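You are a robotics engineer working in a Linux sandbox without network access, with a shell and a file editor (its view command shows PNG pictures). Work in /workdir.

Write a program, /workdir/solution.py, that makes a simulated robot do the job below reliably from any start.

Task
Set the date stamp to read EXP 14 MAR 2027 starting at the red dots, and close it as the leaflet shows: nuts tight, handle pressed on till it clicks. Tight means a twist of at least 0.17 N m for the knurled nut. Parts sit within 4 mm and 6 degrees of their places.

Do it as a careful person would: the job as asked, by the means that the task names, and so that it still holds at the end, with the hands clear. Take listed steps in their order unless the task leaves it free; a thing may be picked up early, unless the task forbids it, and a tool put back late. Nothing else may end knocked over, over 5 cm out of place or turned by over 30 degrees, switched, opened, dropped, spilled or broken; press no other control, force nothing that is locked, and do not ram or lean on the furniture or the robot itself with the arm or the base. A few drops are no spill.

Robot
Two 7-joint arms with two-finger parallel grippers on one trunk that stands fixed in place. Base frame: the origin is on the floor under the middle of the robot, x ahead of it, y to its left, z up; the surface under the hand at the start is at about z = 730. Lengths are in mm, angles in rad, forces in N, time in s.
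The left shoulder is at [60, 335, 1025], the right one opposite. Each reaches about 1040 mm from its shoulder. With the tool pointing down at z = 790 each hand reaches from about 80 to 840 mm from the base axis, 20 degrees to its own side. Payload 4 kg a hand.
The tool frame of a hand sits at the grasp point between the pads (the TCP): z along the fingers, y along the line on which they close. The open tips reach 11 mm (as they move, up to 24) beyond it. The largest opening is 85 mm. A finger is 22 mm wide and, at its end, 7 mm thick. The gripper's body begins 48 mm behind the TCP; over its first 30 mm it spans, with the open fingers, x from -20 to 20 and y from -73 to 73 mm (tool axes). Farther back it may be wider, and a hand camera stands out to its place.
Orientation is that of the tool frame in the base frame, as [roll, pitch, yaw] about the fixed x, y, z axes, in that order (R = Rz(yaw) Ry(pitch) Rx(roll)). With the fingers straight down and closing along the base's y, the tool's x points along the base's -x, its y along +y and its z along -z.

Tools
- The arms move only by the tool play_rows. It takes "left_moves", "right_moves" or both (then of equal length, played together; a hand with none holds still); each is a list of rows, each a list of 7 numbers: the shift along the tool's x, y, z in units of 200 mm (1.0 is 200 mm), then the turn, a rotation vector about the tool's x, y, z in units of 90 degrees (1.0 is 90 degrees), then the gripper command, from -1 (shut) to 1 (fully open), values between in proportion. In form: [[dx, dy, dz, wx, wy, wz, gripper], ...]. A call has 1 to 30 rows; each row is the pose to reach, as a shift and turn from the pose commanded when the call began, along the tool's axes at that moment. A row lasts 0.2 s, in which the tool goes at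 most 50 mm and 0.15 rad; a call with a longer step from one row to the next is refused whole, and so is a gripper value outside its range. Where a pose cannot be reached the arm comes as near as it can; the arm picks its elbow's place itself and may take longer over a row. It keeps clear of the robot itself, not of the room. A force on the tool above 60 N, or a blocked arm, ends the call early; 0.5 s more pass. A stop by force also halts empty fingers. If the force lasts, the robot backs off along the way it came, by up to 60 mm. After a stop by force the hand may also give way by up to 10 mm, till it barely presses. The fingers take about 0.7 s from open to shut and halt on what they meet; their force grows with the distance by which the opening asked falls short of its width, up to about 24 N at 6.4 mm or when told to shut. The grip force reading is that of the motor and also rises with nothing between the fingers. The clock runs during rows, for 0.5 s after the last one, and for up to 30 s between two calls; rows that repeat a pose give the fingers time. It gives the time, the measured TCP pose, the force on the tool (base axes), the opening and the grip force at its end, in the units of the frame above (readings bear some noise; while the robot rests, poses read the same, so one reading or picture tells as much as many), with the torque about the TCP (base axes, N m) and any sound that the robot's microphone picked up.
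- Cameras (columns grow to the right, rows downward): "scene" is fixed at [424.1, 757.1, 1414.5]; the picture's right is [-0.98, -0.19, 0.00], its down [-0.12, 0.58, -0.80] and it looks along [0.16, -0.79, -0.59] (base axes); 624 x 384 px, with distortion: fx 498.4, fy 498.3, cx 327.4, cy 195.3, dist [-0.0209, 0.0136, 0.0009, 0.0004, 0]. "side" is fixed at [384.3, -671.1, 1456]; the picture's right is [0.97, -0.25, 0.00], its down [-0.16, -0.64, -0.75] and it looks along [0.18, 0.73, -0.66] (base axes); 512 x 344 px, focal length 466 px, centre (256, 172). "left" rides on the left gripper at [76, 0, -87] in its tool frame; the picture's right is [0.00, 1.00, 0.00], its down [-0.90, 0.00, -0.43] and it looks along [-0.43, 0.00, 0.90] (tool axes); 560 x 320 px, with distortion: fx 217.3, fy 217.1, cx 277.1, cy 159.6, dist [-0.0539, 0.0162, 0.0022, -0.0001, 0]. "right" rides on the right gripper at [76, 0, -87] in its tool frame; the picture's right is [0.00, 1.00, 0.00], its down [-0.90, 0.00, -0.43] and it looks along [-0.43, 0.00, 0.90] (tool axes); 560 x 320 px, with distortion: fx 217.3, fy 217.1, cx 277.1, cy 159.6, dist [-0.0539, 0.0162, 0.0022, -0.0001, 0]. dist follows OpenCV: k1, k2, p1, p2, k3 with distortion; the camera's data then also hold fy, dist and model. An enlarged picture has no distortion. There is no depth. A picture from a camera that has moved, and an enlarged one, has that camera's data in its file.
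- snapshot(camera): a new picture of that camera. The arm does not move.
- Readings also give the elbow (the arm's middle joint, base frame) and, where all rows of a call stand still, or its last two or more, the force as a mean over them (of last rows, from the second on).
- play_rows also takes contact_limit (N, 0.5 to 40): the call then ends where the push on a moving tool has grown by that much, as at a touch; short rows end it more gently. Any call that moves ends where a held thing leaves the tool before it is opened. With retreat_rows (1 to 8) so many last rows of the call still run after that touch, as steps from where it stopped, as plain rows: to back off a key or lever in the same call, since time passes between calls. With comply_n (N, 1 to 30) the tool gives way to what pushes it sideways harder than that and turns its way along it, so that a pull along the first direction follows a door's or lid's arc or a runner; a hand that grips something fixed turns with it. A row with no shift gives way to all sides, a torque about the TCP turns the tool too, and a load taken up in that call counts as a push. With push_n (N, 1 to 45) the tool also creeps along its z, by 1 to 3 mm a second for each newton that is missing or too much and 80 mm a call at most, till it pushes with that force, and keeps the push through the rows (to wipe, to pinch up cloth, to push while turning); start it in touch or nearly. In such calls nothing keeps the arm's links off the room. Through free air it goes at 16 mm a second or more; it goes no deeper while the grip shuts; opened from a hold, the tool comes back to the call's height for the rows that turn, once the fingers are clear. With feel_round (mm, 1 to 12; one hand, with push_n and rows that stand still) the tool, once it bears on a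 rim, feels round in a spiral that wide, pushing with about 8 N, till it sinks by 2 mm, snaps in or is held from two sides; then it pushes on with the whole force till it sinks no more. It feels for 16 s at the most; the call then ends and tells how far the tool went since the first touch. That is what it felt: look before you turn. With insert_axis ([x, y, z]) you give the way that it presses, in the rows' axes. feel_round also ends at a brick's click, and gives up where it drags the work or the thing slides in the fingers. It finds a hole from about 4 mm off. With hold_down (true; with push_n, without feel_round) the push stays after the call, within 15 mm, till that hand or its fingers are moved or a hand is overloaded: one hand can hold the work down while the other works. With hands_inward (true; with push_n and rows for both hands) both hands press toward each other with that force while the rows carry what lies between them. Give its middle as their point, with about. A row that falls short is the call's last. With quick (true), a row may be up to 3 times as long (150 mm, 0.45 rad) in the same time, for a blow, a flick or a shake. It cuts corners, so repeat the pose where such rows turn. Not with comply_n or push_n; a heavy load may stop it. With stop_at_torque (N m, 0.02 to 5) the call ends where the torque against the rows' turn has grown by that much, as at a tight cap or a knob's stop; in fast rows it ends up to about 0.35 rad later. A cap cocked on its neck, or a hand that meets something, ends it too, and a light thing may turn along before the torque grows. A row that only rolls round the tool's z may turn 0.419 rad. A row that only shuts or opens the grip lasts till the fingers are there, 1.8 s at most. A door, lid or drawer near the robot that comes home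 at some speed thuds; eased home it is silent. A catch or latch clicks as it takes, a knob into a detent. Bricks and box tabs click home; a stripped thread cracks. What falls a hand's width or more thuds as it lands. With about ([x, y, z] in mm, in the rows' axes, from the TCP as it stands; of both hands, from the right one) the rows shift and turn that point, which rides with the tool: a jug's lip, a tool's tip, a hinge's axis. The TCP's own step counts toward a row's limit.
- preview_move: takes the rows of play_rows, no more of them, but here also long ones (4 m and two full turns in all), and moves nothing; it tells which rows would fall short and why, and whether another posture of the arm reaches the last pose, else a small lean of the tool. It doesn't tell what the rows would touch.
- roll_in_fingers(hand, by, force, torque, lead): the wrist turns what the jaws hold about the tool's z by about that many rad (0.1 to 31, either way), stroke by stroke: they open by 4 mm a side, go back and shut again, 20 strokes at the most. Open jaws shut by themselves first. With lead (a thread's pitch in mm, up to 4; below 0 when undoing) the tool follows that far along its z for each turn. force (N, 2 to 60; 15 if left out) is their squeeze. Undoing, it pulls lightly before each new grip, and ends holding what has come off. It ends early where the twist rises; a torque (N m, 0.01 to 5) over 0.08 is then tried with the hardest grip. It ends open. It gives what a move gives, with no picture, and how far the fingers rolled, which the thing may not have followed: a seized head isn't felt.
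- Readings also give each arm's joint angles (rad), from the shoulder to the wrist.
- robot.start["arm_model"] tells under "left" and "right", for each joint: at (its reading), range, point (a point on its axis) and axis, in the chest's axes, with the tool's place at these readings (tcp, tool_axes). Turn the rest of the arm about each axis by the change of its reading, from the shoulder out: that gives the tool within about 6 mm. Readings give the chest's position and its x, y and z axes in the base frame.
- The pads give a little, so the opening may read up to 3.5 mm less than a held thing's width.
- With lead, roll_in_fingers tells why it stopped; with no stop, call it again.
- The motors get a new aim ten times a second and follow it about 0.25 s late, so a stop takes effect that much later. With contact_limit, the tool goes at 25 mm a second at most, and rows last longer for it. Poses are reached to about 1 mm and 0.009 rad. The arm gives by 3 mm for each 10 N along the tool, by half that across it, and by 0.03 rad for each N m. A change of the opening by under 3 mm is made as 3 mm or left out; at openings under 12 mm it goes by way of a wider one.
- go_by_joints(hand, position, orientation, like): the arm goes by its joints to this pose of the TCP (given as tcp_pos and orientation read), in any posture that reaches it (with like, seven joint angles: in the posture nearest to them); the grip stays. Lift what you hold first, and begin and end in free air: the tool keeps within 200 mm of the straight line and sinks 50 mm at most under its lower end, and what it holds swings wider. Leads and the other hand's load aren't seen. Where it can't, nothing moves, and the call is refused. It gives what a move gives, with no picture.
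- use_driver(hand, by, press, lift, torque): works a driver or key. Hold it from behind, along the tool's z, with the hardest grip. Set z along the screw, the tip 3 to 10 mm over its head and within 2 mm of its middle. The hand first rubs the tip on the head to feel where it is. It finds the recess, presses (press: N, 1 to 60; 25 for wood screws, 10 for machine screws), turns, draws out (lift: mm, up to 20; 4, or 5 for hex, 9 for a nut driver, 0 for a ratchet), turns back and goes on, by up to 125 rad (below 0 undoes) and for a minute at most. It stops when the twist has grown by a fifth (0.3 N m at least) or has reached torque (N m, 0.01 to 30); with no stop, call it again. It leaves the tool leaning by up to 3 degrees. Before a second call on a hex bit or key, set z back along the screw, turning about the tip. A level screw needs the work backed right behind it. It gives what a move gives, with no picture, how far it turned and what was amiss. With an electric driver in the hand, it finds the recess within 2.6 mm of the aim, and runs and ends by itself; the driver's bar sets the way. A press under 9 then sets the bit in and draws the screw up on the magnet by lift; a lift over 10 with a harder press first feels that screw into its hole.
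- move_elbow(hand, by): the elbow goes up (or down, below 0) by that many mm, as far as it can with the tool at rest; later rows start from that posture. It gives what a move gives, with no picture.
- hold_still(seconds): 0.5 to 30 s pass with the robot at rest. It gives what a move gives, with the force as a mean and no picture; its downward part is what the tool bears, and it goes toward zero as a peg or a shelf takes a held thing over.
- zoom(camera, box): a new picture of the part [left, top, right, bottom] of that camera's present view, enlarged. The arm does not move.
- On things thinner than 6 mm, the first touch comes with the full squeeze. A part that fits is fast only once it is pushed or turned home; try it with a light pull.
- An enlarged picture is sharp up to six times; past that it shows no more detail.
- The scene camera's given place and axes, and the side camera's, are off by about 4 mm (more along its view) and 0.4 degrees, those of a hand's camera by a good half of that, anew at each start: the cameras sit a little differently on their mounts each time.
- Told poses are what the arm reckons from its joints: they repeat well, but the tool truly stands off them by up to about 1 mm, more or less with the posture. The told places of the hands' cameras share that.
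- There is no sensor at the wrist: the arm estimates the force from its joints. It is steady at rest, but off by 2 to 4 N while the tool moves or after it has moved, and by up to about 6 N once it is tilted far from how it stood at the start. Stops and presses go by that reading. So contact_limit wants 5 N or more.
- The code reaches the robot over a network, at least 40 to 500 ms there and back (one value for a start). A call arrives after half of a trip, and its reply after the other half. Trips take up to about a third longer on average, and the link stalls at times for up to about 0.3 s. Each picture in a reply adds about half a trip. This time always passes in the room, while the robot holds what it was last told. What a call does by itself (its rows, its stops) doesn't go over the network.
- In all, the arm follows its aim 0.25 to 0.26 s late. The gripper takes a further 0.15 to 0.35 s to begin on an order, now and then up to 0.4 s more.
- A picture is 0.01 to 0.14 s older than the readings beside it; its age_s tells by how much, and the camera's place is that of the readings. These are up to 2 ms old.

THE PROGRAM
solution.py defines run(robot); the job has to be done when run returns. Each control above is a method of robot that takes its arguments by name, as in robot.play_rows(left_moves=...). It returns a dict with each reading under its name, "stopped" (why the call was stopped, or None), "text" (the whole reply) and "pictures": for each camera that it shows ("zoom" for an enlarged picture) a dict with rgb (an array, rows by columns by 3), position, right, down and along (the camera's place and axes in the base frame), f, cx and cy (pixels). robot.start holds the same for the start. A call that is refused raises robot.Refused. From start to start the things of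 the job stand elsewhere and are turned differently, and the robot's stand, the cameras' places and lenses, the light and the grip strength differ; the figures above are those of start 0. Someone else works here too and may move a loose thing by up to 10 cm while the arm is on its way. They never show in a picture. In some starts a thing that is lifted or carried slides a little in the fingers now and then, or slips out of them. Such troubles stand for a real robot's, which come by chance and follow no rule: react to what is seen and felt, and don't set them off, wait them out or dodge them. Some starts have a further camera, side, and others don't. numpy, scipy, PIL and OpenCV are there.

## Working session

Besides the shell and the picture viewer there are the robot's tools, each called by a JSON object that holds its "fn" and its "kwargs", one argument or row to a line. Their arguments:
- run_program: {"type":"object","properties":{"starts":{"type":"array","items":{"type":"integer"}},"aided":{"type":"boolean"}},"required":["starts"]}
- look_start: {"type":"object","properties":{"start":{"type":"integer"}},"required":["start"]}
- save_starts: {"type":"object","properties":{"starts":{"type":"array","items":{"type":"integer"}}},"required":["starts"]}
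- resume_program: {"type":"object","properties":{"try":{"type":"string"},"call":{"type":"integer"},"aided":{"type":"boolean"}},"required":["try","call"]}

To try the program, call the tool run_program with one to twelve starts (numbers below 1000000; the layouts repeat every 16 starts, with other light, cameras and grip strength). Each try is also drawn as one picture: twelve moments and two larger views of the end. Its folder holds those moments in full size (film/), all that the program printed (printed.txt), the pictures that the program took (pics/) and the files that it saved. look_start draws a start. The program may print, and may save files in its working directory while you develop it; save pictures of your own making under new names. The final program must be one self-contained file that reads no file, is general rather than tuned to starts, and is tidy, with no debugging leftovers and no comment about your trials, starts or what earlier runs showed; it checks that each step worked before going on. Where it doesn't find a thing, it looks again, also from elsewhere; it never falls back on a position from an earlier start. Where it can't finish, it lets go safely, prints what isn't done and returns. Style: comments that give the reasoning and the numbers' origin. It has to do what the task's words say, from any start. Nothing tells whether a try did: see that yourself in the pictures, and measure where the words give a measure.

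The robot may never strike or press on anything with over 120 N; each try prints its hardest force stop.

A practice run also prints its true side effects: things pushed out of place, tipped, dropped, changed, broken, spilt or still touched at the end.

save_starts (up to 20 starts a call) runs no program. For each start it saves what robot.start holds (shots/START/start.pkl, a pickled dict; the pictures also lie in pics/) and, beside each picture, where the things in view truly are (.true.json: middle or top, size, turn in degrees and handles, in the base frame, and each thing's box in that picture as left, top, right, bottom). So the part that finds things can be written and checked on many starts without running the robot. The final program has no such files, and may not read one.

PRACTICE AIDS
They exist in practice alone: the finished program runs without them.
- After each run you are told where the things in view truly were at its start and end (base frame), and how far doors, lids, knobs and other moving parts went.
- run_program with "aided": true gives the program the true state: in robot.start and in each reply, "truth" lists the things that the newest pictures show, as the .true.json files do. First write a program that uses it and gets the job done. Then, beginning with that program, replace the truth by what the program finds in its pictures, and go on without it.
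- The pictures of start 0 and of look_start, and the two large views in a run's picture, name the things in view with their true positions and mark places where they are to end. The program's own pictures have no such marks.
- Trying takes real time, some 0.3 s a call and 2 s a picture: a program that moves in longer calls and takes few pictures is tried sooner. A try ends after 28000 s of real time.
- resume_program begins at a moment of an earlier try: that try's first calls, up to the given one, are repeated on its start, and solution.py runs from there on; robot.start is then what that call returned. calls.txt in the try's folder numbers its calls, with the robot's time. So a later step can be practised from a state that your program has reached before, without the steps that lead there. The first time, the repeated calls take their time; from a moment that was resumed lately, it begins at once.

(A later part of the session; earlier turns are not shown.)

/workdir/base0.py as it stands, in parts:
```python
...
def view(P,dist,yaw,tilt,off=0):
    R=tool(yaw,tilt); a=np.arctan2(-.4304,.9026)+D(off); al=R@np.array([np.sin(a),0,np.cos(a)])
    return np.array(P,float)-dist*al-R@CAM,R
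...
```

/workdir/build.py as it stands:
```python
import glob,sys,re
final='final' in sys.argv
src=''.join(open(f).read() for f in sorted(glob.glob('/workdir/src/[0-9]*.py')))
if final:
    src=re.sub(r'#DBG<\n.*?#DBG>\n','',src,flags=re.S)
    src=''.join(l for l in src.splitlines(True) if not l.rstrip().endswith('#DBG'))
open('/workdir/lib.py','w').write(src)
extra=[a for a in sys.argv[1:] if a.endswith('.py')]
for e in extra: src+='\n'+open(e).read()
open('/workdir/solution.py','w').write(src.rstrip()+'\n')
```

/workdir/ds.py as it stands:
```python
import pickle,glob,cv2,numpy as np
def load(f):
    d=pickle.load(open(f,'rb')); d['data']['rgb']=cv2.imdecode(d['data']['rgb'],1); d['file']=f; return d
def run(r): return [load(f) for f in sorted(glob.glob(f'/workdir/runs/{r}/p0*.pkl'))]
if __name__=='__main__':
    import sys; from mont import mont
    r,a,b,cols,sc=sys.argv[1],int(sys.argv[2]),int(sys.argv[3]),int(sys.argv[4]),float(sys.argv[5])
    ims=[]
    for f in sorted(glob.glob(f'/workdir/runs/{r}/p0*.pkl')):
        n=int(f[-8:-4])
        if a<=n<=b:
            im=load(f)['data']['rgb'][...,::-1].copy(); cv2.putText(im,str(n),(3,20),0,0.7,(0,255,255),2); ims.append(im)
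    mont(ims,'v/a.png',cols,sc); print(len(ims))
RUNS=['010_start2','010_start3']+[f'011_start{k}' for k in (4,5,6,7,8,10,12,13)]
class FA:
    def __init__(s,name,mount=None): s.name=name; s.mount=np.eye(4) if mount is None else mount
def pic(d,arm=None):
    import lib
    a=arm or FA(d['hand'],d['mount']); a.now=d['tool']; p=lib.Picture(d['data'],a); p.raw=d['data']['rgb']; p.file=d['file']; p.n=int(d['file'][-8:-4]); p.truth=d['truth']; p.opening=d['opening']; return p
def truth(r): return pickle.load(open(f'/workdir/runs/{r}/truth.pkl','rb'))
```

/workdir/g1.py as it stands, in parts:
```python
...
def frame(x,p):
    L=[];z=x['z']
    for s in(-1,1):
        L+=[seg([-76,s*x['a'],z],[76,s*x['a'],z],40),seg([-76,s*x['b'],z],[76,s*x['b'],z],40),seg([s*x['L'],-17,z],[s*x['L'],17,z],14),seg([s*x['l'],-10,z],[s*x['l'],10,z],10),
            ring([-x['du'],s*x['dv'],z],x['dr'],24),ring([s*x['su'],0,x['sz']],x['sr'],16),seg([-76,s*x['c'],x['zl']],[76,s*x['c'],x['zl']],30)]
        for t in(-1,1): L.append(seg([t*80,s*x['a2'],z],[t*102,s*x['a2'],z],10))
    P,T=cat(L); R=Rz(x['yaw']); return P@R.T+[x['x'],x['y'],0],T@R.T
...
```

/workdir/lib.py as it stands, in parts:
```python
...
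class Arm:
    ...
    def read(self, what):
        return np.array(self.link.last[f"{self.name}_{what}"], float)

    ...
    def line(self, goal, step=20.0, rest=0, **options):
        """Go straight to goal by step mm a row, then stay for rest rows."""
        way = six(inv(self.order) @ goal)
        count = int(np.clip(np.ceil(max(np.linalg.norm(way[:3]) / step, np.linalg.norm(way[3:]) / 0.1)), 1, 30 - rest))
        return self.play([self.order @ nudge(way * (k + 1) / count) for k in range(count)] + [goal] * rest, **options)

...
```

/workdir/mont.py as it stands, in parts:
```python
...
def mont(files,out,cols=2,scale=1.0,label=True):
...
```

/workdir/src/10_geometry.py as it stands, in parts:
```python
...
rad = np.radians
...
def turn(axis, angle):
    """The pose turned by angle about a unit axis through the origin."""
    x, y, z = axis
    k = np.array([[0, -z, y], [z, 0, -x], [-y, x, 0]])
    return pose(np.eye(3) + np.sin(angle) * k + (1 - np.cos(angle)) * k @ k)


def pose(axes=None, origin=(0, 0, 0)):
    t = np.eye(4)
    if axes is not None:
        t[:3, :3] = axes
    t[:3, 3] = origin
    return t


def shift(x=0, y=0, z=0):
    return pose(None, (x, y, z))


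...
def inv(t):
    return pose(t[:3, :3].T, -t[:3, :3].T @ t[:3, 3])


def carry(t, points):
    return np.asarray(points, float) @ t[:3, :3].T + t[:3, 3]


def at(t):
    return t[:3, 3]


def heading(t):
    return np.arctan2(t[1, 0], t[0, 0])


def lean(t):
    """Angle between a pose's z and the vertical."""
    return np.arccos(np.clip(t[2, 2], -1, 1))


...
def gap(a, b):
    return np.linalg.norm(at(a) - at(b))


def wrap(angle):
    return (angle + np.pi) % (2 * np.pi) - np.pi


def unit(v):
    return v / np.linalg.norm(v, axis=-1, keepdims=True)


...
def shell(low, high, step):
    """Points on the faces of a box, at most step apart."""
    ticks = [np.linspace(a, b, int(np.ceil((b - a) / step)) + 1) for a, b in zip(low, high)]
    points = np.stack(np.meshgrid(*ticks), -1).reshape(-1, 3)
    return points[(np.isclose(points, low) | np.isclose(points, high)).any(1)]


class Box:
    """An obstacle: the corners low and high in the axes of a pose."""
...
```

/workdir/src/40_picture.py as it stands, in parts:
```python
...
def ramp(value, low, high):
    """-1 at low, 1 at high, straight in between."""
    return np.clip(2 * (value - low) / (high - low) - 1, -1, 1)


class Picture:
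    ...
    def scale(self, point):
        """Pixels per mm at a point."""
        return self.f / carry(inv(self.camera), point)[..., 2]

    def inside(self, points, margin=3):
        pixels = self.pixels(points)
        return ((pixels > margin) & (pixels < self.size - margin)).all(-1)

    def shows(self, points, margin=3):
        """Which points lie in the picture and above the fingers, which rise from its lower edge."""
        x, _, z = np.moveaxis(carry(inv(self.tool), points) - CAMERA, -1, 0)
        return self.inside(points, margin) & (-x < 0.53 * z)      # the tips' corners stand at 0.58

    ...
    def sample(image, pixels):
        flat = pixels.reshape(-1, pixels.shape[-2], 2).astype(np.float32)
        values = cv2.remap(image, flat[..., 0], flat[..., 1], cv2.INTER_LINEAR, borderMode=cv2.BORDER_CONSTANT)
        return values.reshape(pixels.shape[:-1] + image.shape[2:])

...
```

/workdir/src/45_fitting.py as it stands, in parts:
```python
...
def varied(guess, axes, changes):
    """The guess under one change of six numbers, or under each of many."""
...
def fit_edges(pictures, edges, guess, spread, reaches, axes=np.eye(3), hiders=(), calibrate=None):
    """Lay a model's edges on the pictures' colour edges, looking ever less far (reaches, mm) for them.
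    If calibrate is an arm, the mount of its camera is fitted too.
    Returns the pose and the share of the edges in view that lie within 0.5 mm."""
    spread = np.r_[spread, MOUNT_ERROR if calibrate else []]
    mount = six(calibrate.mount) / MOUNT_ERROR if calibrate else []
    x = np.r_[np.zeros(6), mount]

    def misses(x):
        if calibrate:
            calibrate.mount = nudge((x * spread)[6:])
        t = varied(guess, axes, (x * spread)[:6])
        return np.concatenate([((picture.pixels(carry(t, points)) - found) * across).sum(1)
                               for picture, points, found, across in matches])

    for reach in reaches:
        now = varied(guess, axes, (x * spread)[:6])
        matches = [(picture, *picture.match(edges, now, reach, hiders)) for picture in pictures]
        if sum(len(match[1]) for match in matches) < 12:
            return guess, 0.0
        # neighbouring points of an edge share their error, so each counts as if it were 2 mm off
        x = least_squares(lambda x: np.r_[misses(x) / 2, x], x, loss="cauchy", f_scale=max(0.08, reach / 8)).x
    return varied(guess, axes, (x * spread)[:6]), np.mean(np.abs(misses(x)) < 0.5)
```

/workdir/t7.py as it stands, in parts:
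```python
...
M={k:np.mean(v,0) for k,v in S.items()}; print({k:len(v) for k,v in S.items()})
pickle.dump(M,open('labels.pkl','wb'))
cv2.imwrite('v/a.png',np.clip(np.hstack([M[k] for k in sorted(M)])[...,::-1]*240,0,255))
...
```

View /workdir/v/a.png

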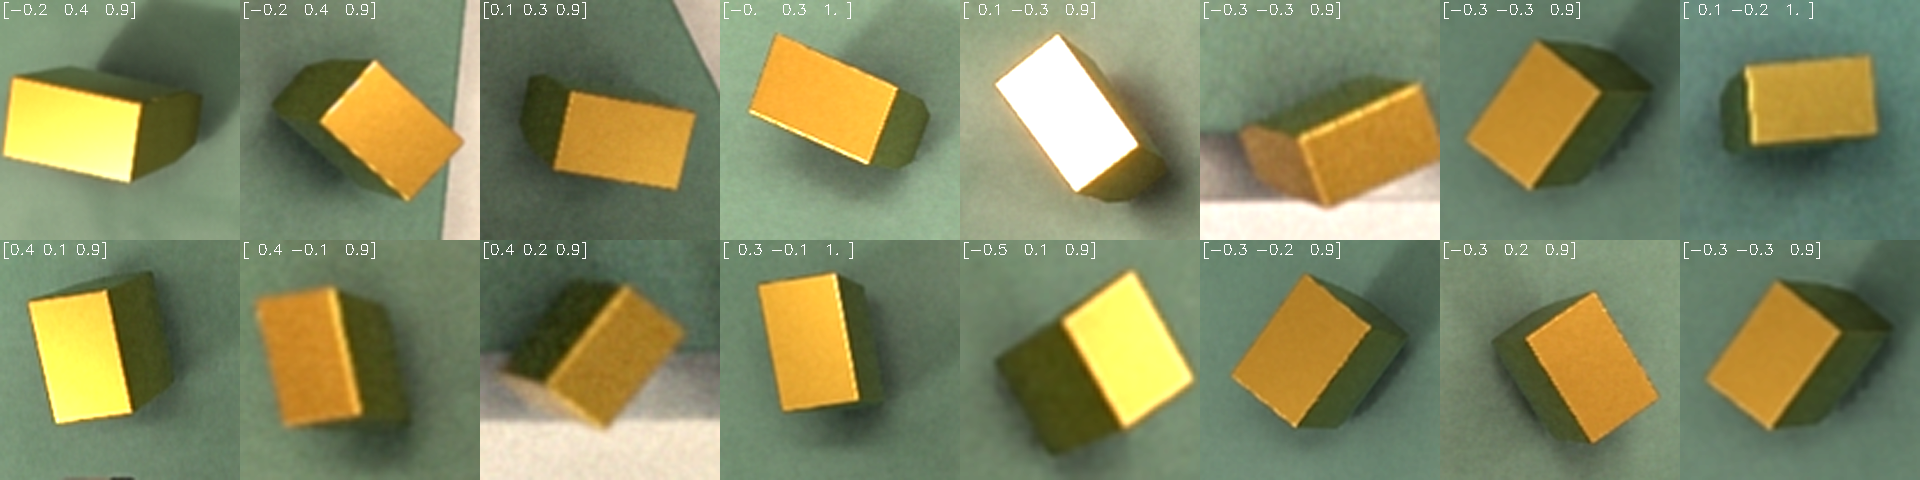

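```bash
cd /workdir && cat > mksheet.py <<'E'
import pickle,cv2,numpy as np
M=pickle.load(open('labels.pkl','rb')); SH='#@%*+=-:. '[::1]
SH='@#%*+=-:. '
def art(k):
    g=M[k].mean(2); g=cv2.GaussianBlur(g,(0,0),4.5)
    h,w=g.shape; W=w//10-4
    u,v=np.meshgrid((np.arange(W)-(W-1)/2)*10*1.004+(w-1)/2,(np.arange(22)-10.5)*10*1.004+(h-1)/2)
    s=cv2.remap(g,u.astype(np.float32),v.astype(np.float32),1)
    q=np.clip(np.rint((s-0.26)/(0.99-0.26)*9),0,9).astype(int)
    return [''.join(SH[i] for i in r) for r in q]
def sheet(ks): A=[art(k) for k in ks]; return '\n'.join('|'.join(a[i] for a in A) for i in range(22))
open('src/15_labels.py','w').write(f'''

# ---------------------------------------------------------------- the labels on the type blocks
# Each label as the hand camera sees it from above, one character per mm, with its wooden rim.

SHADES = "{SH}"
FIGURES = """
{sheet('0123457')}
"""
WORDS = """
{sheet(['EXP','MAR','MAY'])}
"""


def cut_sheet(names, sheet):
    rows = [row.split("|") for row in sheet.strip("\\n").split("\\n")]
    return {{name: np.array([[SHADES.index(c) for c in row[k]] for row in rows], np.float32)
            for k, name in enumerate(names)}}


LABELS = {{**cut_sheet("0123457", FIGURES), **cut_sheet(("EXP", "MAR", "MAY"), WORDS)}}
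''')
E
python3 mksheet.py; sed -n 7,32p src/15_labels.py
cat > src/20_parts.py <<'E'


# ---------------------------------------------------------------- shapes
# Edges are rows of place and direction. A skin is rows of place, outward normal times area, and colour.

MAT, WOOD, BRASS, RED, DARK, GREY, GLASS, BARE = range(8)


def straight(a, b, count):
    a, b = np.array(a, float), np.array(b, float)
    return np.c_[a + np.outer(np.arange(count) + 0.5, b - a) / count, np.tile(unit(b - a), (count, 1))]


def circle(middle, radius, count):
    angle = np.arange(count) * 2 * np.pi / count
    out = np.c_[np.cos(angle), np.sin(angle), 0 * angle]
    return np.c_[middle + radius * out, np.cross(Z, out)]


def rectangle(x, y, z, step):
    corners = np.array([(-x, -y, z), (x, -y, z), (x, y, z), (-x, y, z)])
    return np.vstack([straight(a + unit(b - a), b - unit(b - a), int(np.linalg.norm(b - a) / step))
                      for a, b in zip(corners, np.roll(corners, -1, 0))])


def cells(low, high, step):
    """The middles of the cells that a box, a face or a line is cut into."""
    counts = np.maximum(1, np.rint(np.subtract(high, low) / step)).astype(int)
    ticks = [a + (b - a) * (np.arange(n) + 0.5) / n for a, b, n in zip(low, high, counts)]
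    return np.stack(np.meshgrid(*ticks), -1).reshape(-1, 3)


def face(low, high, normal, colour, step=2.0):
    points, size = cells(low, high, step), np.subtract(high, low)
    return np.c_[points, np.tile([*normal * size[size > 0].prod() / len(points), colour], (len(points), 1))]


def box_skin(x, y, bottom, top, colour, lid=None, base=None):
    return np.vstack([
        *(face((s * x, -y, bottom), (s * x, y, top), s * X, colour) for s in (-1, 1)),
        *(face((-x, s * y, bottom), (x, s * y, top), s * Y, colour) for s in (-1, 1)),
        *(face((-x, -y, z), (x, y, z), way, shade) for z, way, shade in ((top, Z, lid), (bottom, -Z, base)) if shade)])


def round_skin(outline, colour, step=2.0):
    """The skin of a turned part, from its (radius, height) outline, bottom to top."""
    rings = []
    for (r0, z0), (r1, z1) in zip(outline, outline[1:]):
        middles = straight((r0, 0, z0), (r1, 0, z1), max(1, round(np.hypot(r1 - r0, z1 - z0) / step)))
        for radius, _, z in middles[:, :3]:
            out = circle(0, 1, max(4, round(2 * np.pi * radius / step)))[:, :3]
            normal = (out * (z1 - z0) - Z * (r1 - r0)) * 2 * np.pi * radius / (len(out) * len(middles))
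            rings.append(np.c_[radius * out + z * Z, normal, np.full(len(out), colour)])
    return np.vstack(rings)


# ---------------------------------------------------------------- the stamp's parts
# All sizes are measured in calibrated pictures. The frame's axes: origin in the middle of its top,
# x from the red dots to the far end, y towards the leaflet (up, as the text reads), z up.

BOARD, TABLE = -18.0, -30.0           # heights of the green board and of the table
BOARD_SIZE = ((-305, -200), (305, 350))
LEAFLET_FOOT = 146.0
SLOT_END = 77.8
TYPE_TOP = 16.5                       # of seated blocks and the wedge; the plate lies on it
STUDS, STUD_TOP = (-94.0, 94.0), 41.5
FRAME_EDGES = np.vstack([
    rectangle(106.45, 19.12, 0, 4), rectangle(78.2, 12.14, 0, 4),
    *(straight((-76, y, -12), (76, y, -12), 24) for y in (-8.56, 8.56)),       # the ledges in the slot
    *(circle((-94.1, y, 0), 5.95, 20) for y in (-12, 12)),                     # the red dots
    *(circle((x, 0, STUD_TOP), 1.96, 12) for x in STUDS)])
FRAME_SKIN = np.vstack([
    *(face((-98, y - 4, 0), (-90, y + 4, 0), Z, RED) for y in (-12, 12)),
    *(face((-78, y - 3, 0), (106, y + 3, 0), Z, GREY, 4) for y in (-15.5, 15.5)),
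    face((79, -12, 0), (106, 12, 0), Z, GREY, 4),
    *(face((-70, y - 3, BOARD), (70, y + 3, BOARD), Z, MAT, 6) for y in (-40, 40))])


class Kind:
    """A kind of loose part. Its axes have their origin in its middle, z up as it is fitted."""

    def __init__(self, name, size, skin, tilts, edges=None, label=None, spins=(0,)):
        self.name, self.half, self.skin, self.edges, self.label = name, np.array(size) / 2, skin, edges, label
        self.spins = [turn(Z, rad(angle)) for angle in spins]     # turns that leave it looking the same
        self.rests = [self.resting(turn(axis, rad(angle))) for axis, angle in tilts]
        if label is not None:
            rows, columns = np.indices(label.shape).reshape(2, -1)
            self.label_points = np.c_[columns + 0.5 - self.half[0], self.half[1] - 0.5 - rows, 0 * rows + self.half[2]]

    def resting(self, t):
        """The pose t, raised so that the part just touches the height 0."""
        return shift(z=-carry(t, self.skin[:, :3])[:, 2].min()) @ t


def block(name, width, tilts, label=None):
    x = width / 2
    skin = np.vstack([box_skin(x, 11, -11.5, 16.5, WOOD, lid=GREY), box_skin(x - 1, 7.5, -16.5, -11.5, RED, base=RED)])
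    return Kind(name, (width, 22, 33), skin, tilts, label=label)


UPRIGHT, ON_A_SIDE = [(Y, 0)], [(Y, 90), (X, 90)]
ANY_TURN = range(0, 360, 15)
BLOCKS = {name: block(name, label.shape[1], UPRIGHT, label) for name, label in LABELS.items()}
# a block whose label does not face up is known by its width alone till it is stood up
TIPPED = [block("tipped block", width, ON_A_SIDE + [(Y, 50), (X, 50), (Y, 180)]) for width in (14, 28)]
WEDGE = Kind("wedge", (14, 22, 28), np.vstack([box_skin(7, 11, -8, 14, BRASS, lid=BRASS),
                                              box_skin(5, 11, -14, -8, BRASS, base=BRASS)]),
             UPRIGHT + ON_A_SIDE + [(Y, 180)], rectangle(7, 11, 14, 1), spins=(0, 180))
NUT = Kind("nut", (24, 24, 13), round_skin([(4, -6.5), (12, -6.5), (12, 6.5), (4, 6.5)], DARK), UPRIGHT + [(Y, 90)],
           np.vstack([circle((0, 0, 6.5), 11.6, 48), circle((0, 0, 6.5), 3.7, 32)]), spins=ANY_TURN)
HANDLE = Kind("handle", (36, 36, 69), round_skin(
    [(5, -34.5), (12, -34.5), (12, -16.5), (10.8, -16.5), (9, -7.5), (10.8, 1.5), (17, 11.5), (18, 21.5), (14, 30),
     (6.5, 34), (0, 34.5)], RED, 2.5), UPRIGHT + [(Y, 84)], spins=ANY_TURN)
# the clear plate shows only as a bluer strip, so its skin has a border of bare mat; its pin is left out
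PLATE = Kind("plate", (214, 28, 6), np.vstack([
    face((-107, -14, 0), (107, 14, 0), Z, GLASS, 3),
    *(face((-107, y - 4, 0), (107, y + 4, 0), Z, BARE, 4) for y in (-18, 18)),
    *(face((x - 4, -14, 0), (x + 4, 14, 0), Z, BARE, 4) for x in (-111, 111))]), [], spins=(0, 180))
PLATE.rests = [shift(z=3)]
PIN_TOP = 23.0                        # in the plate's axes


class Thing:
    """A loose part where it was last seen."""

    def __init__(self, kind, t, match=1.0):
        self.kind, self.pose, self.match = kind, t, match

    def boxes(self):
        boxes = [Box(self.pose, -self.kind.half, self.kind.half)]
        if self.kind is PLATE:
            boxes.append(Box(self.pose, (-4, -4, 3), (4, 4, PIN_TOP)))
        if self.kind is HANDLE:
            boxes = [Box(self.pose, (-12, -12, -34.5), (12, 12, 4)), Box(self.pose, (-18, -18, 4), (18, 18, 34.5))]
        return boxes


def fixture(frame):
    """The frame with its studs, the ends of its cradle and the leaflet, which leans back by 30 degrees."""
    return [Box(frame, (-107, -19.5, BOARD), (107, 19.5, 0)),
            *(Box(frame, (x - 3, -3, 0), (x + 3, 3, STUD_TOP)) for x in STUDS),
            *(Box(frame, (x - 17, -32, BOARD), (x + 17, 32, -8)) for x in (-101, 101)),
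            Box(frame @ shift(0, LEAFLET_FOOT, BOARD) @ turn(X, rad(-30)), (-212, 0, 0), (212, 60, 308))]


def floor(frame, point):
    """The height of what a thing at this point stands on."""
    place = carry(inv(frame), point)[:2]
    return frame[2, 3] + (BOARD if (BOARD_SIZE[0] < place).all() and (place < BOARD_SIZE[1]).all() else TABLE)
E
cat >> src/40_picture.py <<'E'

    @cached_property
    def votes(self):
        """For each colour, how well each pixel fits it, from -1 to 1. The ramps lie between the clusters
        of (redness, blueness): mat (0, 0), greys (0.26, 0.1), wood (0.41, -0.3), brass (0.47, -0.8),
        red (1.4, -0.05) and the mat through the plate (0.03, 0.055)."""
        red, blue, light = np.moveaxis(self.tones, -1, 0)
        least = np.minimum.reduce
        grey = least([ramp(red, 0.08, 0.2), ramp(red, 0.5, 0.38), ramp(blue, -0.12, 0)])
        glare = least([ramp(light, 0.45, 0.65), ramp(blue, 0, -0.2)])
        glass = ramp(cv2.GaussianBlur(blue, (0, 0), 1), 0.005, 0.05)
        votes = np.array([
            ramp(red, 0.2, 0.08),
            least([ramp(blue, -0.05, -0.2), ramp(blue, -0.7, -0.5), ramp(red, 0.15, 0.3), ramp(red, 0.8, 0.6)]),
            least([np.maximum(ramp(blue, -0.35, -0.6), glare), ramp(red, 0.85, 0.65)]),
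            ramp(red, 0.5, 0.85),
            least([grey, ramp(light, 0.05, -0.2)]),
            grey, glass, -glass], np.float32)
        votes[:, [0, -1]] = votes[:, :, [0, -1]] = 0       # what lies outside the picture has no say
        return votes

    def outline(self, boxes, margin=0.0):
        """The pixels that these boxes cover."""
        mask = np.zeros(self.size[::-1], np.uint8)
        for box in boxes:
            corners = carry(box.pose, shell(-box.half - margin, box.half + margin, 1e4))
            cv2.fillConvexPoly(mask, cv2.convexHull(np.rint(self.pixels(corners)).astype(np.int32)), 1)
        return mask > 0

    def overlap(self, skin, poses, votes):
        """For each pose of a skin, the sum of the votes over the pixels it covers, and their number."""
        local = inv(self.camera) @ poses
        turned = local[:, :3, :3].transpose(0, 2, 1)
        points = skin[:, :3] @ turned + local[:, None, :3, 3]
        area = np.maximum(0, -((skin[:, 3:6] @ turned) * points).sum(-1)) * self.f ** 2 / points[..., 2] ** 3
        pixels = np.clip(self.centre + self.f * points[..., :2] / points[..., 2:], 0, self.size - 1)
        pixels[..., 1] += skin[:, 6] * self.size[1]        # the colours' maps are read as one tall picture
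        return (area * self.sample(votes.reshape(-1, self.size[0]), pixels)).sum(1), area.sum(1)

    def brightness(self, point):
        """The picture in grey, as soft at this point as the label sheets are (0.5 mm)."""
        return cv2.GaussianBlur(self.rgb.mean(2), (0, 0), np.sqrt(max(0.1, (0.5 * self.scale(point)) ** 2 - 1.5)))
E
cat >> src/45_fitting.py <<'E'


def standard(values):
    values = values - values.mean(-1, keepdims=True)
    return values / np.maximum(np.linalg.norm(values, axis=-1, keepdims=True), 1e-3)


def fit_label(pictures, kind, guess, spread, axes=np.eye(3)):
    """Lay a block's label on the pictures. Returns the block's pose and the mean correlation."""
    spread, label = np.array(spread, float), standard(kind.label.ravel())
    images = [picture.brightness(at(guess)) for picture in pictures]

    def misses(x):
        points = carry(varied(guess, axes, x * spread), kind.label_points)
        return np.concatenate([standard(picture.sample(image, picture.pixels(points))) - label
                               for picture, image in zip(pictures, images)])

    x = np.zeros(6)
    for step in (0.25, 0.15, 0.1, 0.05, 0.05, 0.03, 0.03, 0.02):     # Gauss-Newton with ever finer differences
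        slope = np.array([misses(x + step * e) - misses(x - step * e) for e in np.eye(6)[spread > 0]]) / (2 * step)
        free = x[spread > 0]
        x[spread > 0] -= np.linalg.solve(slope @ slope.T + 1e-3 * np.eye(len(free)), slope @ misses(x) + 1e-3 * free)
    return varied(guess, axes, x * spread), 1 - (misses(x) ** 2).sum() / (2 * len(pictures))


def fit_skin(views, skin, guess, spread, axes=np.eye(3), rounds=10):
    """Move a skin to where it gathers the most votes; views are pairs of a picture and its votes.
    Each round tries 96 poses and narrows down on the best 12. Returns the pose, its votes and their mean."""
    random = np.random.default_rng(0)
    middle, scatter = np.zeros(6), np.diag(spread)
    for _ in range(rounds):
        tries = middle + random.standard_normal((96, len(scatter))) @ scatter
        poses = varied(guess, axes, tries)
        best = tries[np.argsort(sum(picture.overlap(skin, poses, votes)[0] for picture, votes in views))[-12:]]
        middle, scatter = best.mean(0), np.vstack([(best - middle) / np.sqrt(12) * 0.85, 0.3 * scatter])
    t = varied(guess, axes, middle)
    total, area = sum(np.ravel(picture.overlap(skin, t[None], votes)) for picture, votes in views)
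    return t, total, total / max(area, 1)
E
cat > src/50_finding.py <<'E'


# ---------------------------------------------------------------- finding things

FLAT = (1, 1, 0, 0, 0, 1)             # a standing thing shifts sideways and turns about the vertical


def patches(picture, mask, z, least, most):
    """The middles at height z of the connected patches of a mask that are least to most mm^2 large."""
    count, _, stats, middles = cv2.connectedComponentsWithStats(mask.astype(np.uint8))
    points = picture.point(middles[1:count], z)
    areas = stats[1:count, cv2.CC_STAT_AREA] / picture.scale(points) ** 2
    order = np.argsort(-areas)
    return points[order][(least < areas[order]) & (areas[order] < most)]


def find_frame(picture, z):
    """The frame's pose, from two red dots 24 mm apart with its grey rails beside them, or None."""
    dots = patches(picture, picture.votes[RED] > 0, z, 45, 260)
    best, best_match = None, 0.5
    for a in dots:
        for b in dots:
            if 18 < np.linalg.norm(a - b) < 31:
                guess = shift(*(a + b) / 2) @ turn(Z, np.arctan2(*(a - b)[1::-1]) - np.pi / 2) @ shift(94)
                t, _, match = fit_skin([(picture, picture.votes)], FRAME_SKIN, guess, (7, 7, 0, 0, 0, 0.08))
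                if match > best_match:
                    best, best_match = t, match
    return best


@lru_cache(maxsize=None)
def label_bank():
    """Every label at every turn of 5 degrees on 37 x 37 mm: (name, turn), pattern and the cells it covers."""
    keys, patterns, masks = [], [], []
    for name, label in LABELS.items():
        for angle in range(0, 360, 5):
            middle = (np.array(label.shape[::-1]) - 1) / 2
            warp = cv2.getRotationMatrix2D(tuple(middle), angle, 1)
            warp[:, 2] += 18 - middle
            mask = cv2.warpAffine(np.ones_like(label), warp, (37, 37)).ravel() > 0.7
            pattern = cv2.warpAffine(label, warp, (37, 37), borderMode=cv2.BORDER_REPLICATE).ravel()
            pattern = (pattern - pattern[mask].mean()) * mask
            keys.append((name, rad(angle)))
            patterns.append(unit(pattern))
            masks.append(mask)
    return keys, np.array(patterns, np.float32), np.array(masks, np.float32)


def label_guesses(picture, frame):
    """Where labels may face up: for each place, the three best guesses of kind and pose."""
    top = frame @ shift(z=BOARD + 33)
    corners = carry(inv(top), picture.point(picture.size * np.array([(0, 0), (0, 1), (1, 0), (1, 1)]), top[2, 3]))
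    low, high = np.maximum(corners.min(0)[:2], SEARCHED[0]), np.minimum(corners.max(0)[:2], SEARCHED[1])
    if (high - low).min() < 30:
        return
    # the picture as from straight above, 1 mm to a cell
    x, y = np.meshgrid(np.arange(low[0] - 18, high[0] + 18), np.arange(high[1] + 18, low[1] - 18, -1))
    points = carry(top, np.dstack([x, y, 0 * x]))
    image = picture.sample(picture.brightness(points[len(x) // 2, x.shape[1] // 2]), picture.pixels(points))
    # only where thin dark strokes lie on something bright is it worth comparing
    paper = cv2.morphologyEx(image, cv2.MORPH_CLOSE, np.ones((6, 6)))
    ink = cv2.blur(paper - image, (11, 11)) / (cv2.blur(paper, (11, 11)) + 10)
    grey = cv2.blur(picture.sample(picture.votes[GREY], picture.pixels(points)), (9, 9))
    rows, columns = np.nonzero(((ink > 0.12) & (grey > 0.5) & picture.shows(points))[18:-18, 18:-18])
    if not len(rows):
        return
    keys, patterns, masks = label_bank()
    windows = np.lib.stride_tricks.sliding_window_view(image, (37, 37))[rows, columns].reshape(len(rows), -1)
    strength = np.sqrt(np.maximum(windows ** 2 @ masks.T - (windows @ masks.T) ** 2 / masks.sum(1), 1e3))
    scores, places = windows @ patterns.T / strength, points[rows + 18, columns + 18]
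    while scores.max() > 0.55:
        near = np.linalg.norm(places - places[scores.max(1).argmax()], axis=1)
        guesses = []
        for _ in range(3):
            row, k = np.unravel_index(np.where(near[:, None] < 9, scores, 0).argmax(), scores.shape)
            name, angle = keys[k]
            guesses.append((BLOCKS[name], shift(*places[row] - 16.5 * Z) @ turn(Z, heading(frame) + angle)))
            scores[np.ix_(near < 9, [key[0] == name and np.cos(key[1] - angle) > 0.8 for key in keys])] = 0
        scores[near < 11] = 0
        yield guesses


def showing(pictures, kind, t):
    """The pictures that show the whole of a part (of the long plate, the half round its pin)."""
    corners = carry(t, shell(-np.minimum(kind.half, 50), np.minimum(kind.half, 50), 1e3))
    return [picture for picture in pictures if picture.shows(corners).all()]


def find_blocks(pictures, frame):
    """The blocks whose labels face up."""
    found = []
    for picture in pictures:
        for guesses in label_guesses(picture, frame):
            t = guesses[0][1]
            if any(gap(t, thing.pose) < 11 for thing in found) or not showing([picture], *guesses[0]):
                continue
            # a block beside the board stands lower, so farther along the line of sight
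            lower = picture.point(picture.pixels(at(t) + 16.5 * Z), frame[2, 3] + TABLE + 33) - 16.5 * Z
            drop = shift(*lower - at(t)) if floor(frame, lower) < frame[2, 3] + BOARD else np.eye(4)
            fits = [(kind, *fit_label([picture], kind, drop @ guess, (1, 1, 2, 0, 0, 0.07))) for kind, guess in guesses]
            kind, t, match = max(fits, key=lambda fit: fit[2])
            if match > 0.85 and not any(gap(t, thing.pose) < 11 for thing in found):
                found.append(Thing(kind, t, match))
    return found


def find_things(pictures, frame, known):
    """All loose things that these pictures show, but for those known to be there."""
    found = [thing for thing in find_blocks(pictures, frame) if all(gap(thing.pose, old.pose) > 8 for old in known)]
    views = []
    for picture in pictures:
        ground = picture.point(np.indices(picture.size).T, frame[2, 3] + BOARD)
        place = carry(inv(frame), ground)[..., :2]
        searched = ((SEARCHED[0] < place) & (place < SEARCHED[1])).all(-1) & picture.shows(ground, 0)
        views.append((picture, picture.votes * (searched & ~picture.outline(fixture(frame), 1.5))))

    def explain(thing):
        """A thing's pixels have no say about any other."""
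        for picture, votes in views:
            votes[:, picture.outline(thing.boxes(), 1.5)] = 0

    for thing in found + known:
        explain(thing)
    for colour, kinds, least, most in ((RED, [HANDLE], 500, 3000), (BRASS, [WEDGE], 100, 1200), (DARK, [NUT], 170, 1100),
                                       (WOOD, TIPPED, 130, 1800), (GLASS, [PLATE], 1500, 9000)):
        for picture, votes in views:
            mask = cv2.morphologyEx((votes[colour] > 0).astype(np.uint8), cv2.MORPH_OPEN, np.ones((3, 3)))
            for point in patches(picture, mask, frame[2, 3] + BOARD + kinds[0].half.min(), least, most):
                if all(gap(shift(*point), thing.pose) > 12 for thing in found):
                    thing = fit_part(views, frame, kinds, point)
                    if thing:
                        found.append(thing)
                        explain(thing)
    return found


def fit_part(views, frame, kinds, point):
    """The part of one of these kinds, lying in whichever way, that best explains the patch at a point."""
    views = [view for view in views if view[0].shows(point, 20)]
    if not views:
        return None
    fits = []
    for kind in kinds:
        size = kind.half.max()
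        for rest in kind.rests:
            poses = np.array([shift(*point[:2], floor(frame, point)) @ turn(Z, rad(angle)) @ rest
                              for angle in range(0, 360, 10)])
            votes = sum(picture.overlap(kind.skin, poses, votes)[0] for picture, votes in views)
            spread = (size / 4, size / 4, 0, 0, 0, min(0.15, 8 / size))
            fits.append((kind, *fit_skin(views, kind.skin, poses[votes.argmax()], spread, rounds=7)))
    kind, t, _, _ = max(fits, key=lambda fit: fit[2])
    if not showing([picture for picture, _ in views], kind, t):
        return None
    t, _, match = fit_skin(views, kind.skin, t, (1.5, 1.5, 0, 0, 0, 1.5 / kind.half.max()))
    return Thing(kind, t, match) if match > 0.35 else None
E
sed -i 's/^LEAFLET_FOOT = 146.0/&\nSEARCHED = ((-375, -250), (375, 215))  # loose things lie on the board or just beside it/' src/20_parts.py
python3 build.py; cat > t9.py <<'E'
from ds import *; from lib import *
import time,sys
NM={'expiry':'EXP','march':'MAR','may':'MAY','zero':'0','one':'1','two':'2','three':'3','four':'4','five':'5','seven':'7','wedge':'wedge','nut':'nut','handle':'handle','plate':'plate'}
def name(t): return ([NM[n] for n in NM if n in t['name'].split()]+[None])[0]
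def setup(r):
    arms={h:FA(h) for h in('left','right')}; P=[pic(d,arms[d['hand']]) for d in run(r)]
    F=find_frame(P[1],760); F0=F
    for h in ('right','left'):
        Q=[p for p in P if p.arm.name==h and p.shows(at(F),10) and p.scale(at(F))>1.2]
        if Q: F,q=fit_edges(Q,FRAME_EDGES,F,(3,3,0,0,0,.03),(5,3,2,1,1,.7),calibrate=arms[h])
    return P,F,F0
if __name__=='__main__':
  for r in (sys.argv[1:] or RUNS):
    P,F,F0=setup(r); t0=time.time()
    S=[p for p in P[4:16] if p.scale(at(F)*0+p.point(p.size/2,760))<2]
    TH=find_things(S,F,[])
    print(r,at(F0).round(),at(F).round(1),len(S),round(time.time()-t0,1),'s')
    T=[t for t in truth(r) if name(t)]; ok=[]
    for th in TH:
        t=min(T,key=lambda t:np.linalg.norm(at(th.pose)[:2]-t['centre'][:2])); d=at(th.pose)-t['centre']
        if th.kind is PLATE: d[2]+=10
        dy=np.degrees(wrap(heading(th.pose)-rad(t['yaw']))); 
        if th.kind in(PLATE,WEDGE): dy=(dy+90)%180-90
        if th.kind in(NUT,HANDLE): dy=0
        good=name(t)==th.kind.name and np.linalg.norm(d)<4 and abs(dy)<4 and abs(np.degrees(lean(th.pose))-t['tilt'])<3
        t['seen']=1
        if good: ok.append(f'{th.kind.name}:{th.match:.2f}')
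        else: print('    ?',th.kind.name,at(th.pose).round(),round(float(np.degrees(lean(th.pose)))),round(float(th.match),2),'nearest',name(t),d.round(),round(dy),t['tilt'])
    print('   ',*ok,'MISSED',[name(t) for t in T if 'seen' not in t])
E
python3 t9.py
```

```text
FIGURES = """
*============*|+============+|+============+|+-----------=+|+============+|+=--=========+|+============+
=............+|=.          .=|=.          .=|-.         ..=|=........   .=|-            =|=.   ........=
=.    ..    .+|=            =|=            =|-           .=|=.           =|-            =|=           .=
=.  :=**=:  .+|=    :=+-   .=|=   :=++=:   =|-   :=++=:  .=|=.    .-==:  =|=  -======-  =|= :=====++=:.=
=. :%@@@@%: .+|=  .=%@@*   .+|=  -%@@@@%-  =|-  =#@@@@%- .=|=.    -#@@-  =|= .%@@@@@@*  =|=.=@@@@@@@@=.=
=..*@#=+#@+..+|=..+##@@*   .+|= .%@#++#@%..=|- :#@%=+#@%..=|=.   .%@@@-  =|= .#@*====-  =|= :+****%@@-.=
=.:#@= .+@#:.+|+..%*-%@*   .+|= -##-  +@#:.=|- -%%:  +@#:.=|=.  .+@%@@-  =|= .#@=       =|=     ..*@*..=
=.-@#-  -@#-.+|+..:..%@*   .+|= .::.  =@#:.=|-  ..   +@#:.=|=.  -#%=#@-  =|= :#@=:::.  .=|=      =@#- .=
=.=@#:  -@@-.+|+.   .%@*   .+|=      :%@%..=|=    .:=##+..=|=. .%#-:#@-  =|=.:#@%###*: .=|=     :%@+. .=
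=.=@#:  -@@=.+|+.   .%@*.  .+|=     :*@#-  =|=    =#@#+. .=|=..+@+.:#@-  =|=.-@@@%#@@%:.=|=    .+@#:  .=
=.=@#:  -@@=.=|+.   .%@*.  .+|=    :%@#=.  =|=    -*%##=..=|=.:#%: :#@-  =|=.:**=::+@@=.=|=    :#@+   .=
=.=@#:  -@@-.=|+.   .%@*.  .+|=   -%@%-    =|=     ..+@#-.=|=.*@*--=@@+:.=|+.......:#@+.=|=    +@#:   .=
= -#@-  =@#:.=|+.   .%@*   .+|=. -#@%:     =|= :--   :#@=.=|=:%@@@@@@@@%:=|+..::...:#@+.=|=   .%@*.   .=
= .%@+..*@%..=|=    .%@*.  .+|=..%@%:....  =|=.+##- .=@@=.=|=.+****%@@%+.=|+.=##-..=@@=.=|=   :#@=    .=
=  +@#**@@= .=|= .+**#@#**-.=|=.=@@#*****-.=|= -#@#**#@#:.=|=      :#@-  =|+.-#@#**#@%:.=|=   =@@-    .=
=  .*#@@#+. .=|= .#@@@@@@@+.=|=.+@@@@@@@#=.=|=  =#@@@@#=..=|=      :##-  =|+..=#@@@@%-..=|=   =@#:    .=
=   .:==:.  .=|=  --------:.=|=.:========: =|=   :=++=:...+|=      .--.  =|+. .:-==-.. .=|=   :--.    .=
=            =|=  ..........=|=. ........  =|=  ..........+|=        .   =|+............=|=    ...... .=
=            =|=.+%%%%%%%%+.=|=.+********+.=|=.+********+:+|=.+********+.=|+:+********+.=|=.+********+.=
=            =|=.+********+.=|=.+********+.=|=.+%%%%%%%%*:+|=.+********+.=|+:*%%%%%%%%+.=|=.+***%%%%%+.=
=.          .=|=............=|=............=|=..::::::::::+|=. ..........=|+............+|=............=
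+============+|+============+|+============+|+============*|+============+|*++++++++====*|+============+
"""
WORDS = """
*===========+==============*|*========+++++++++++++++==+*|+--------==================+
010_start2 [693.  27. 760.] [770.5  20.8 760. ] 12 14.0 s
    ? 7 [855. 205. 763.] 0 0.95 nearest 7 [61. -3.  5.] -1 0
    ? 2 [692.  74. 749.] 0 0.98 nearest 2 [63. -4. -9.] -1 0
    ? 1 [688. 116. 748.] 0 0.97 nearest 1 [ 63.  -4. -10.] 0 0
    ? 5 [626.  57. 763.] 0 0.95 nearest 2 [ -3. -21.   5.] -21 0
    ? MAR [570.  62. 747.] 0 0.97 nearest 5 [  5.   2. -11.] -110 0
    ? 0 [ 571. -103.  751.] 0 0.99 nearest 4 [-36.   3.  -7.] 122 0
    ? MAY [ 617. -144.  759.] 0 0.93 nearest 4 [ 10. -38.   1.] -162 0
    ? 4 [ 669. -110.  768.] 0 0.92 nearest handle [-45.  33.  11.] -11 84
    ? 3 [ 708. -218.  755.] 0 0.95 nearest 3 [63. -3. -3.] -5 0
    ? 4 [ 609. -109.  753.] 0 0.98 nearest 4 [ 2. -3. -5.] -1 0
    ? 3 [ 647. -218.  752.] 0 0.99 nearest 3 [ 2. -3. -6.] 0 0
    ? MAY [ 557. -142.  750.] 0 0.96 nearest MAY [ 2. -2. -8.] 0 0
    ? handle [ 758. -347.  746.] 84 0.64 nearest 3 [ 113. -132.  -12.] 0 0
    ? nut [785. 194. 754.] 90 0.65 nearest 7 [ -9. -14.  -4.] 0 0
    ? nut [874. 268. 754.] 90 0.81 nearest nut [67. -4.  6.] 0 0
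    ? tipped block [795. 336. 750.] 50 0.37 nearest nut [-12.  64.   2.] -8 0
    ? plate [821.   6. 745.] 0 0.57 nearest plate [72. -5.  0.] 0 0
    ? plate [552.  25. 733.] 0 0.54 nearest 5 [-13. -35. -15.] -3 0
    ? plate [ 629. -298.  733.] 0 0.37 nearest 3 [-16. -83. -15.] 90 0
    MISSED ['EXP', 'MAR', '0', '2', 'wedge', 'nut']
010_start3 [576.  45. 760.] [574.5  42.9 760. ] 12 4.0 s
    ? 5 [540. -87. 756.] 0 0.98 nearest 7 [-68.  53.  -2.] 124 0
    ? MAY [740. -97. 756.] 0 0.98 nearest 2 [ 44. -87.  -2.] 41 0
    ? 3 [814.  -8. 755.] 0 0.98 nearest EXP [ 85. -59.  -3.] -104 0
    ? plate [ 333. -172.  733.] 0 0.42 nearest MAR [  6. -26. -15.] -25 0
    ? plate [ 517. -171.  733.] 0 0.43 nearest 7 [-91. -31. -15.] -59 0
    ? plate [ 676. -186.  733.] 0 0.36 nearest 7 [ 68. -46. -15.] -48 0
    1:0.99 MAR:0.99 2:0.98 4:0.99 0:0.99 7:0.99 2:0.99 EXP:0.99 wedge:0.51 nut:0.80 nut:0.77 MISSED ['plate', 'handle']
011_start4 [577.  42. 760.] [573.4  45.1 760. ] 12 6.2 s
    ? MAR [ 447. -127.  755.] 0 0.98 nearest MAR [-2. -1. -3.] 0 0
    ? MAY [739. -95. 756.] 0 0.98 nearest wedge [-0. 42.  0.] 166 0
    ? 3 [813.  -6. 755.] 0 0.97 nearest 2 [ 50. -54.  -3.] 112 0
    ? plate [253.  30. 733.] 0 0.55 nearest 7 [-80. -18. -15.] -2 0
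    ? plate [ 497. -170.  733.] 0 0.53 nearest MAR [ 48. -44. -15.] 3 0
    ? plate [ 497. -197.  733.] 0 0.42 nearest MAR [ 48. -71. -15.] 3 0
    ? plate [ 683. -170.  733.] 0 0.44 nearest wedge [-56. -33. -13.] -9 0
    1:0.98 7:0.99 4:0.99 5:0.98 2:0.99 0:0.99 EXP:0.98 wedge:0.50 nut:0.90 MISSED ['plate', 'nut', 'handle']
011_start5 [700. -26. 760.] [696.2 -23.4 760. ] 12 3.6 s
    ? MAR [610. 209. 754.] 0 0.96 nearest MAR [ 2.  1. -4.] 0 0
    ? 1 [719. 121. 754.] 0 0.96 nearest 1 [ 2.  1. -4.] 0 0
    ? EXP [606.  17. 753.] 0 0.96 nearest EXP [ 1.  1. -5.] 0 0
    ? 4 [652. -41. 754.] 0 0.96 nearest 4 [ 1.  1. -4.] 0 0
    ? 7 [513. -15. 754.] 0 0.97 nearest 7 [ 1.  0. -4.] 0 0
    ? 5 [567.  11. 753.] 0 0.96 nearest 5 [ 2.  1. -5.] 0 0
    ? 3 [ 647. -265.  753.] 0 0.97 nearest 3 [ 2.  0. -5.] 0 0
    ? 0 [ 717. -178.  754.] 0 0.99 nearest 0 [ 2.  1. -4.] 0 0
    ? 2 [ 498. -312.  753.] 0 0.99 nearest 2 [ 0. -2. -5.] 0 0
    ? handle [ 757. -394.  746.] 84 0.49 nearest handle [  46. -160.  -11.] 0 84
    ? plate [ 482. -151.  733.] 0 0.51 nearest MAY [-73.  39. -15.] 5 0
    2:0.96 MAY:0.96 wedge:0.47 nut:0.93 nut:0.76 plate:0.82 MISSED []
011_start6 [698.  73. 760.] [694.5  73.9 760. ] 12 2.2 s
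    ? 1 [640. 172. 754.] 0 0.98 nearest 1 [-0. -1. -4.] 0 0
    ? 3 [ 644. -167.  755.] 0 0.98 nearest 3 [-1. -2. -3.] 0 0
    ? 2 [ 653. -120.  754.] 0 0.99 nearest 2 [-1. -2. -4.] 0 0
    ? handle [ 758. -297.  746.] 84 0.52 nearest handle [  52. -125.  -11.] 0 84
    7:0.99 2:0.99 0:0.99 4:0.98 MAR:0.97 5:0.98 MAY:0.97 EXP:0.98 handle:0.70 wedge:0.90 nut:0.97 nut:0.79 plate:0.84 MISSED []
011_start7 [696. -27. 760.] [695.5 -26.  760. ] 12 3.4 s
    ? handle [ 756. -394.  746.] 84 0.59 nearest handle [   5. -134.  -11.] 0 84
    ? plate [482. 158. 733.] 0 0.61 nearest MAR [-113.   25.  -15.] -81 0
    ? plate [481. -60. 733.] 0 0.43 nearest EXP [-19.  51. -15.] -32 0
    ? plate [ 482. -239.  733.] 0 0.44 nearest MAY [-73. -49. -15.] 5 0
    MAR:0.98 7:0.99 4:0.99 1:0.99 2:0.99 5:0.98 EXP:0.99 MAY:0.98 0:0.99 3:0.99 2:0.99 handle:0.68 wedge:0.51 nut:0.72 nut:0.78 plate:0.84 MISSED []
011_start8 [697. -24. 760.] [696.5 -26.7 760. ] 12 3.7 s
    ? 5 [567.   8. 755.] 0 0.98 nearest 5 [ 2. -2. -3.] 0 0
    ? handle [ 757. -393.  746.] 84 0.71 nearest 4 [ 55. -25.   9.] 0 90
    ? tipped block [ 703. -371.  750.] 50 0.49 nearest 4 [ 1. -3. 13.] 36 90
    2:0.99 7:0.99 1:0.99 MAR:0.99 0:0.99 MAY:0.98 EXP:0.99 3:0.99 2:0.99 handle:0.82 wedge:0.35 nut:0.76 nut:0.98 plate:0.84 MISSED []
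011_start10 [693.  29. 760.] [697.4  27.5 760. ] 12 2.8 s
    ? 1 [637. 314. 755.] 0 0.99 nearest 1 [ 2.  3. -3.] 0 0
    ? 2 [636. 110. 754.] 0 0.99 nearest 2 [ 2.  3. -4.] 0 0
    ? 2 [634.  39. 755.] 0 0.99 nearest 2 [ 2.  2. -3.] 0 0
    ? 5 [567.  63. 755.] 0 0.98 nearest 5 [ 2.  3. -3.] 0 0
    ? MAY [ 557. -137.  756.] 0 0.98 nearest MAY [ 2.  3. -2.] 0 0
    ? 0 [ 505. -108.  756.] 0 0.99 nearest 0 [ 2.  3. -2.] -1 0
    ? 4 [ 607. -161.  756.] 0 0.99 nearest 4 [ 2.  3. -2.] 0 0
    ? 3 [ 647. -213.  755.] 0 0.99 nearest 3 [ 2.  2. -3.] 0 0
    ? EXP [ 608. -297.  744.] 0 0.96 nearest EXP [ 1.  3. -2.] 0 0
    ? handle [ 757. -341.  746.] 84 0.65 nearest EXP [150. -41.  -0.] 0 0
    ? wedge [566. -84. 756.] 0 0.6 nearest wedge [1. 3. 0.] -6 0
    MAR:0.98 7:0.99 handle:0.72 nut:0.77 nut:0.73 plate:0.65 MISSED []
011_start12 [625.  -4. 760.] [625.   -5.8 760. ] 12 12.0 s
    ? MAY [ 791. -146.  756.] 0 0.97 nearest wedge [-43. -46.   0.] -160 0
    ? 3 [865. -56. 755.] 0 0.99 nearest wedge [31. 44. -1.] -155 0
    ? plate [ 540. -221.  733.] 0 0.53 nearest 0 [ 28. -46. -15.] 35 0
    ? plate [ 550. -248.  733.] 0 0.41 nearest 0 [ 38. -73. -15.] 35 0
    ? plate [ 730. -219.  733.] 0 0.52 nearest MAR [ 79. -95. -15.] -43 0
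    7:0.99 1:0.98 5:0.98 0:0.99 EXP:0.99 2:0.99 handle:0.73 nut:0.87 nut:0.72 MISSED ['4', '2', 'plate']Traceback (most recent call last):
  File "/workdir/t9.py", line 14, in <module>
    P,F,F0=setup(r); t0=time.time()
           ~~~~~^^^
  File "/workdir/t9.py", line 9, in setup
    Q=[p for p in P if p.arm.name==h and p.shows(at(F),10) and p.scale(at(F))>1.2]
                                                 ~~^^^
  File "/workdir/lib.py", line 56, in at
    return t[:3, 3]
           ~^^^^^^^
TypeError: 'NoneType' object is not subscriptable
```

```bash
cd /workdir && python3 - <<'E'
import re
s=open('src/45_fitting.py').read()
s=s.replace('''        # neighbouring points of an edge share their error, so each counts as if it were 2 mm off
        x = least_squares(lambda x: np.r_[misses(x) / 2, x], x, loss="cauchy", f_scale=max(0.08, reach / 8)).x
''','''        # Stray matches are levelled off. Neighbouring points share their error, so each counts as 2 mm off.
        soft = max(0.16, reach / 4)
        x = least_squares(lambda x: np.r_[np.arctan(misses(x) / soft) * soft / 2, x], x, max_nfev=15).x
''')
open('src/45_fitting.py','w').write(s)
s=open('src/40_picture.py').read()
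s=s.replace("            ramp(red, 0.5, 0.85),\n","            least([ramp(red, 0.5, 0.85), ramp(blue + 0.2 * red, -0.06, 0.04)]),       # not orange\n")
open('src/40_picture.py','w').write(s)
E
python3 build.py; cat >> ds.py <<'E'
def vote_im(p):
    C=np.array([(0,110,0),(60,140,220),(0,255,255),(0,0,255),(40,40,40),(220,220,220)]); V=p.votes[:6].copy(); V[4]+=0.01; V[5]=np.minimum(V[5],-V[4])
    im=C[V.argmax(0)].astype(np.uint8); im[V.max(0)<0]=(255,0,255); im[(p.votes[6]>0)&(V[0]>0)]=(255,180,0); return im
def draw(p,things,im=None):
    import lib
    im=p.raw[...,::-1].copy() if im is None else im
    for th in things:
        for b in (th.boxes() if hasattr(th,'boxes') else [th]):
            c=lib.shell(-b.half,b.half,1e4); u=p.pixels(lib.carry(b.pose,c))
            if abs(u).max()>3000: continue
            for i in range(8):
                for j in range(i):
                    if (c[i]!=c[j]).sum()==1: cv2.line(im,tuple((u[i]*8).astype(int).tolist()),tuple((u[j]*8).astype(int).tolist()),(255,255,0),1,cv2.LINE_AA,3)
    return im
E
cat > t10.py <<'E'
from t9 import *; from mont import mont
ims=[]
for r,n in (('011_start13',7),('011_start8',None),('011_start4',18),('011_start12',None)):
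    P=[pic(d) for d in run(r)]
    if r!='011_start13': P,F,_=setup(r)
    if r=='011_start8': t=[t for t in truth(r) if 'wedge' in t['name']][0]; Q=[p for p in P[4:16] if p.shows(np.array(t['centre']),20)][:1]; t=[t for t in truth(r) if 'four' in t['name']][0]; Q+=[p for p in P[4:16] if p.shows(np.array(t['centre']),20)][:1]
    elif r=='011_start13': Q=[P[1],P[2]]
    else: t=[t for t in truth(r) if 'plate' in t['name']][0]; Q=[p for p in P[4:16] if p.inside(np.array(t['centre']),20)][:1]; print(r,len(Q))
    for p in Q: ims+=[draw(p,fixture(F)) if r!='011_start13' else p.raw[...,::-1],vote_im(p)]
mont(ims,'v/a.png',4,0.8)
E
python3 t10.py
```

```text
011_start4 1
011_start12 1
```

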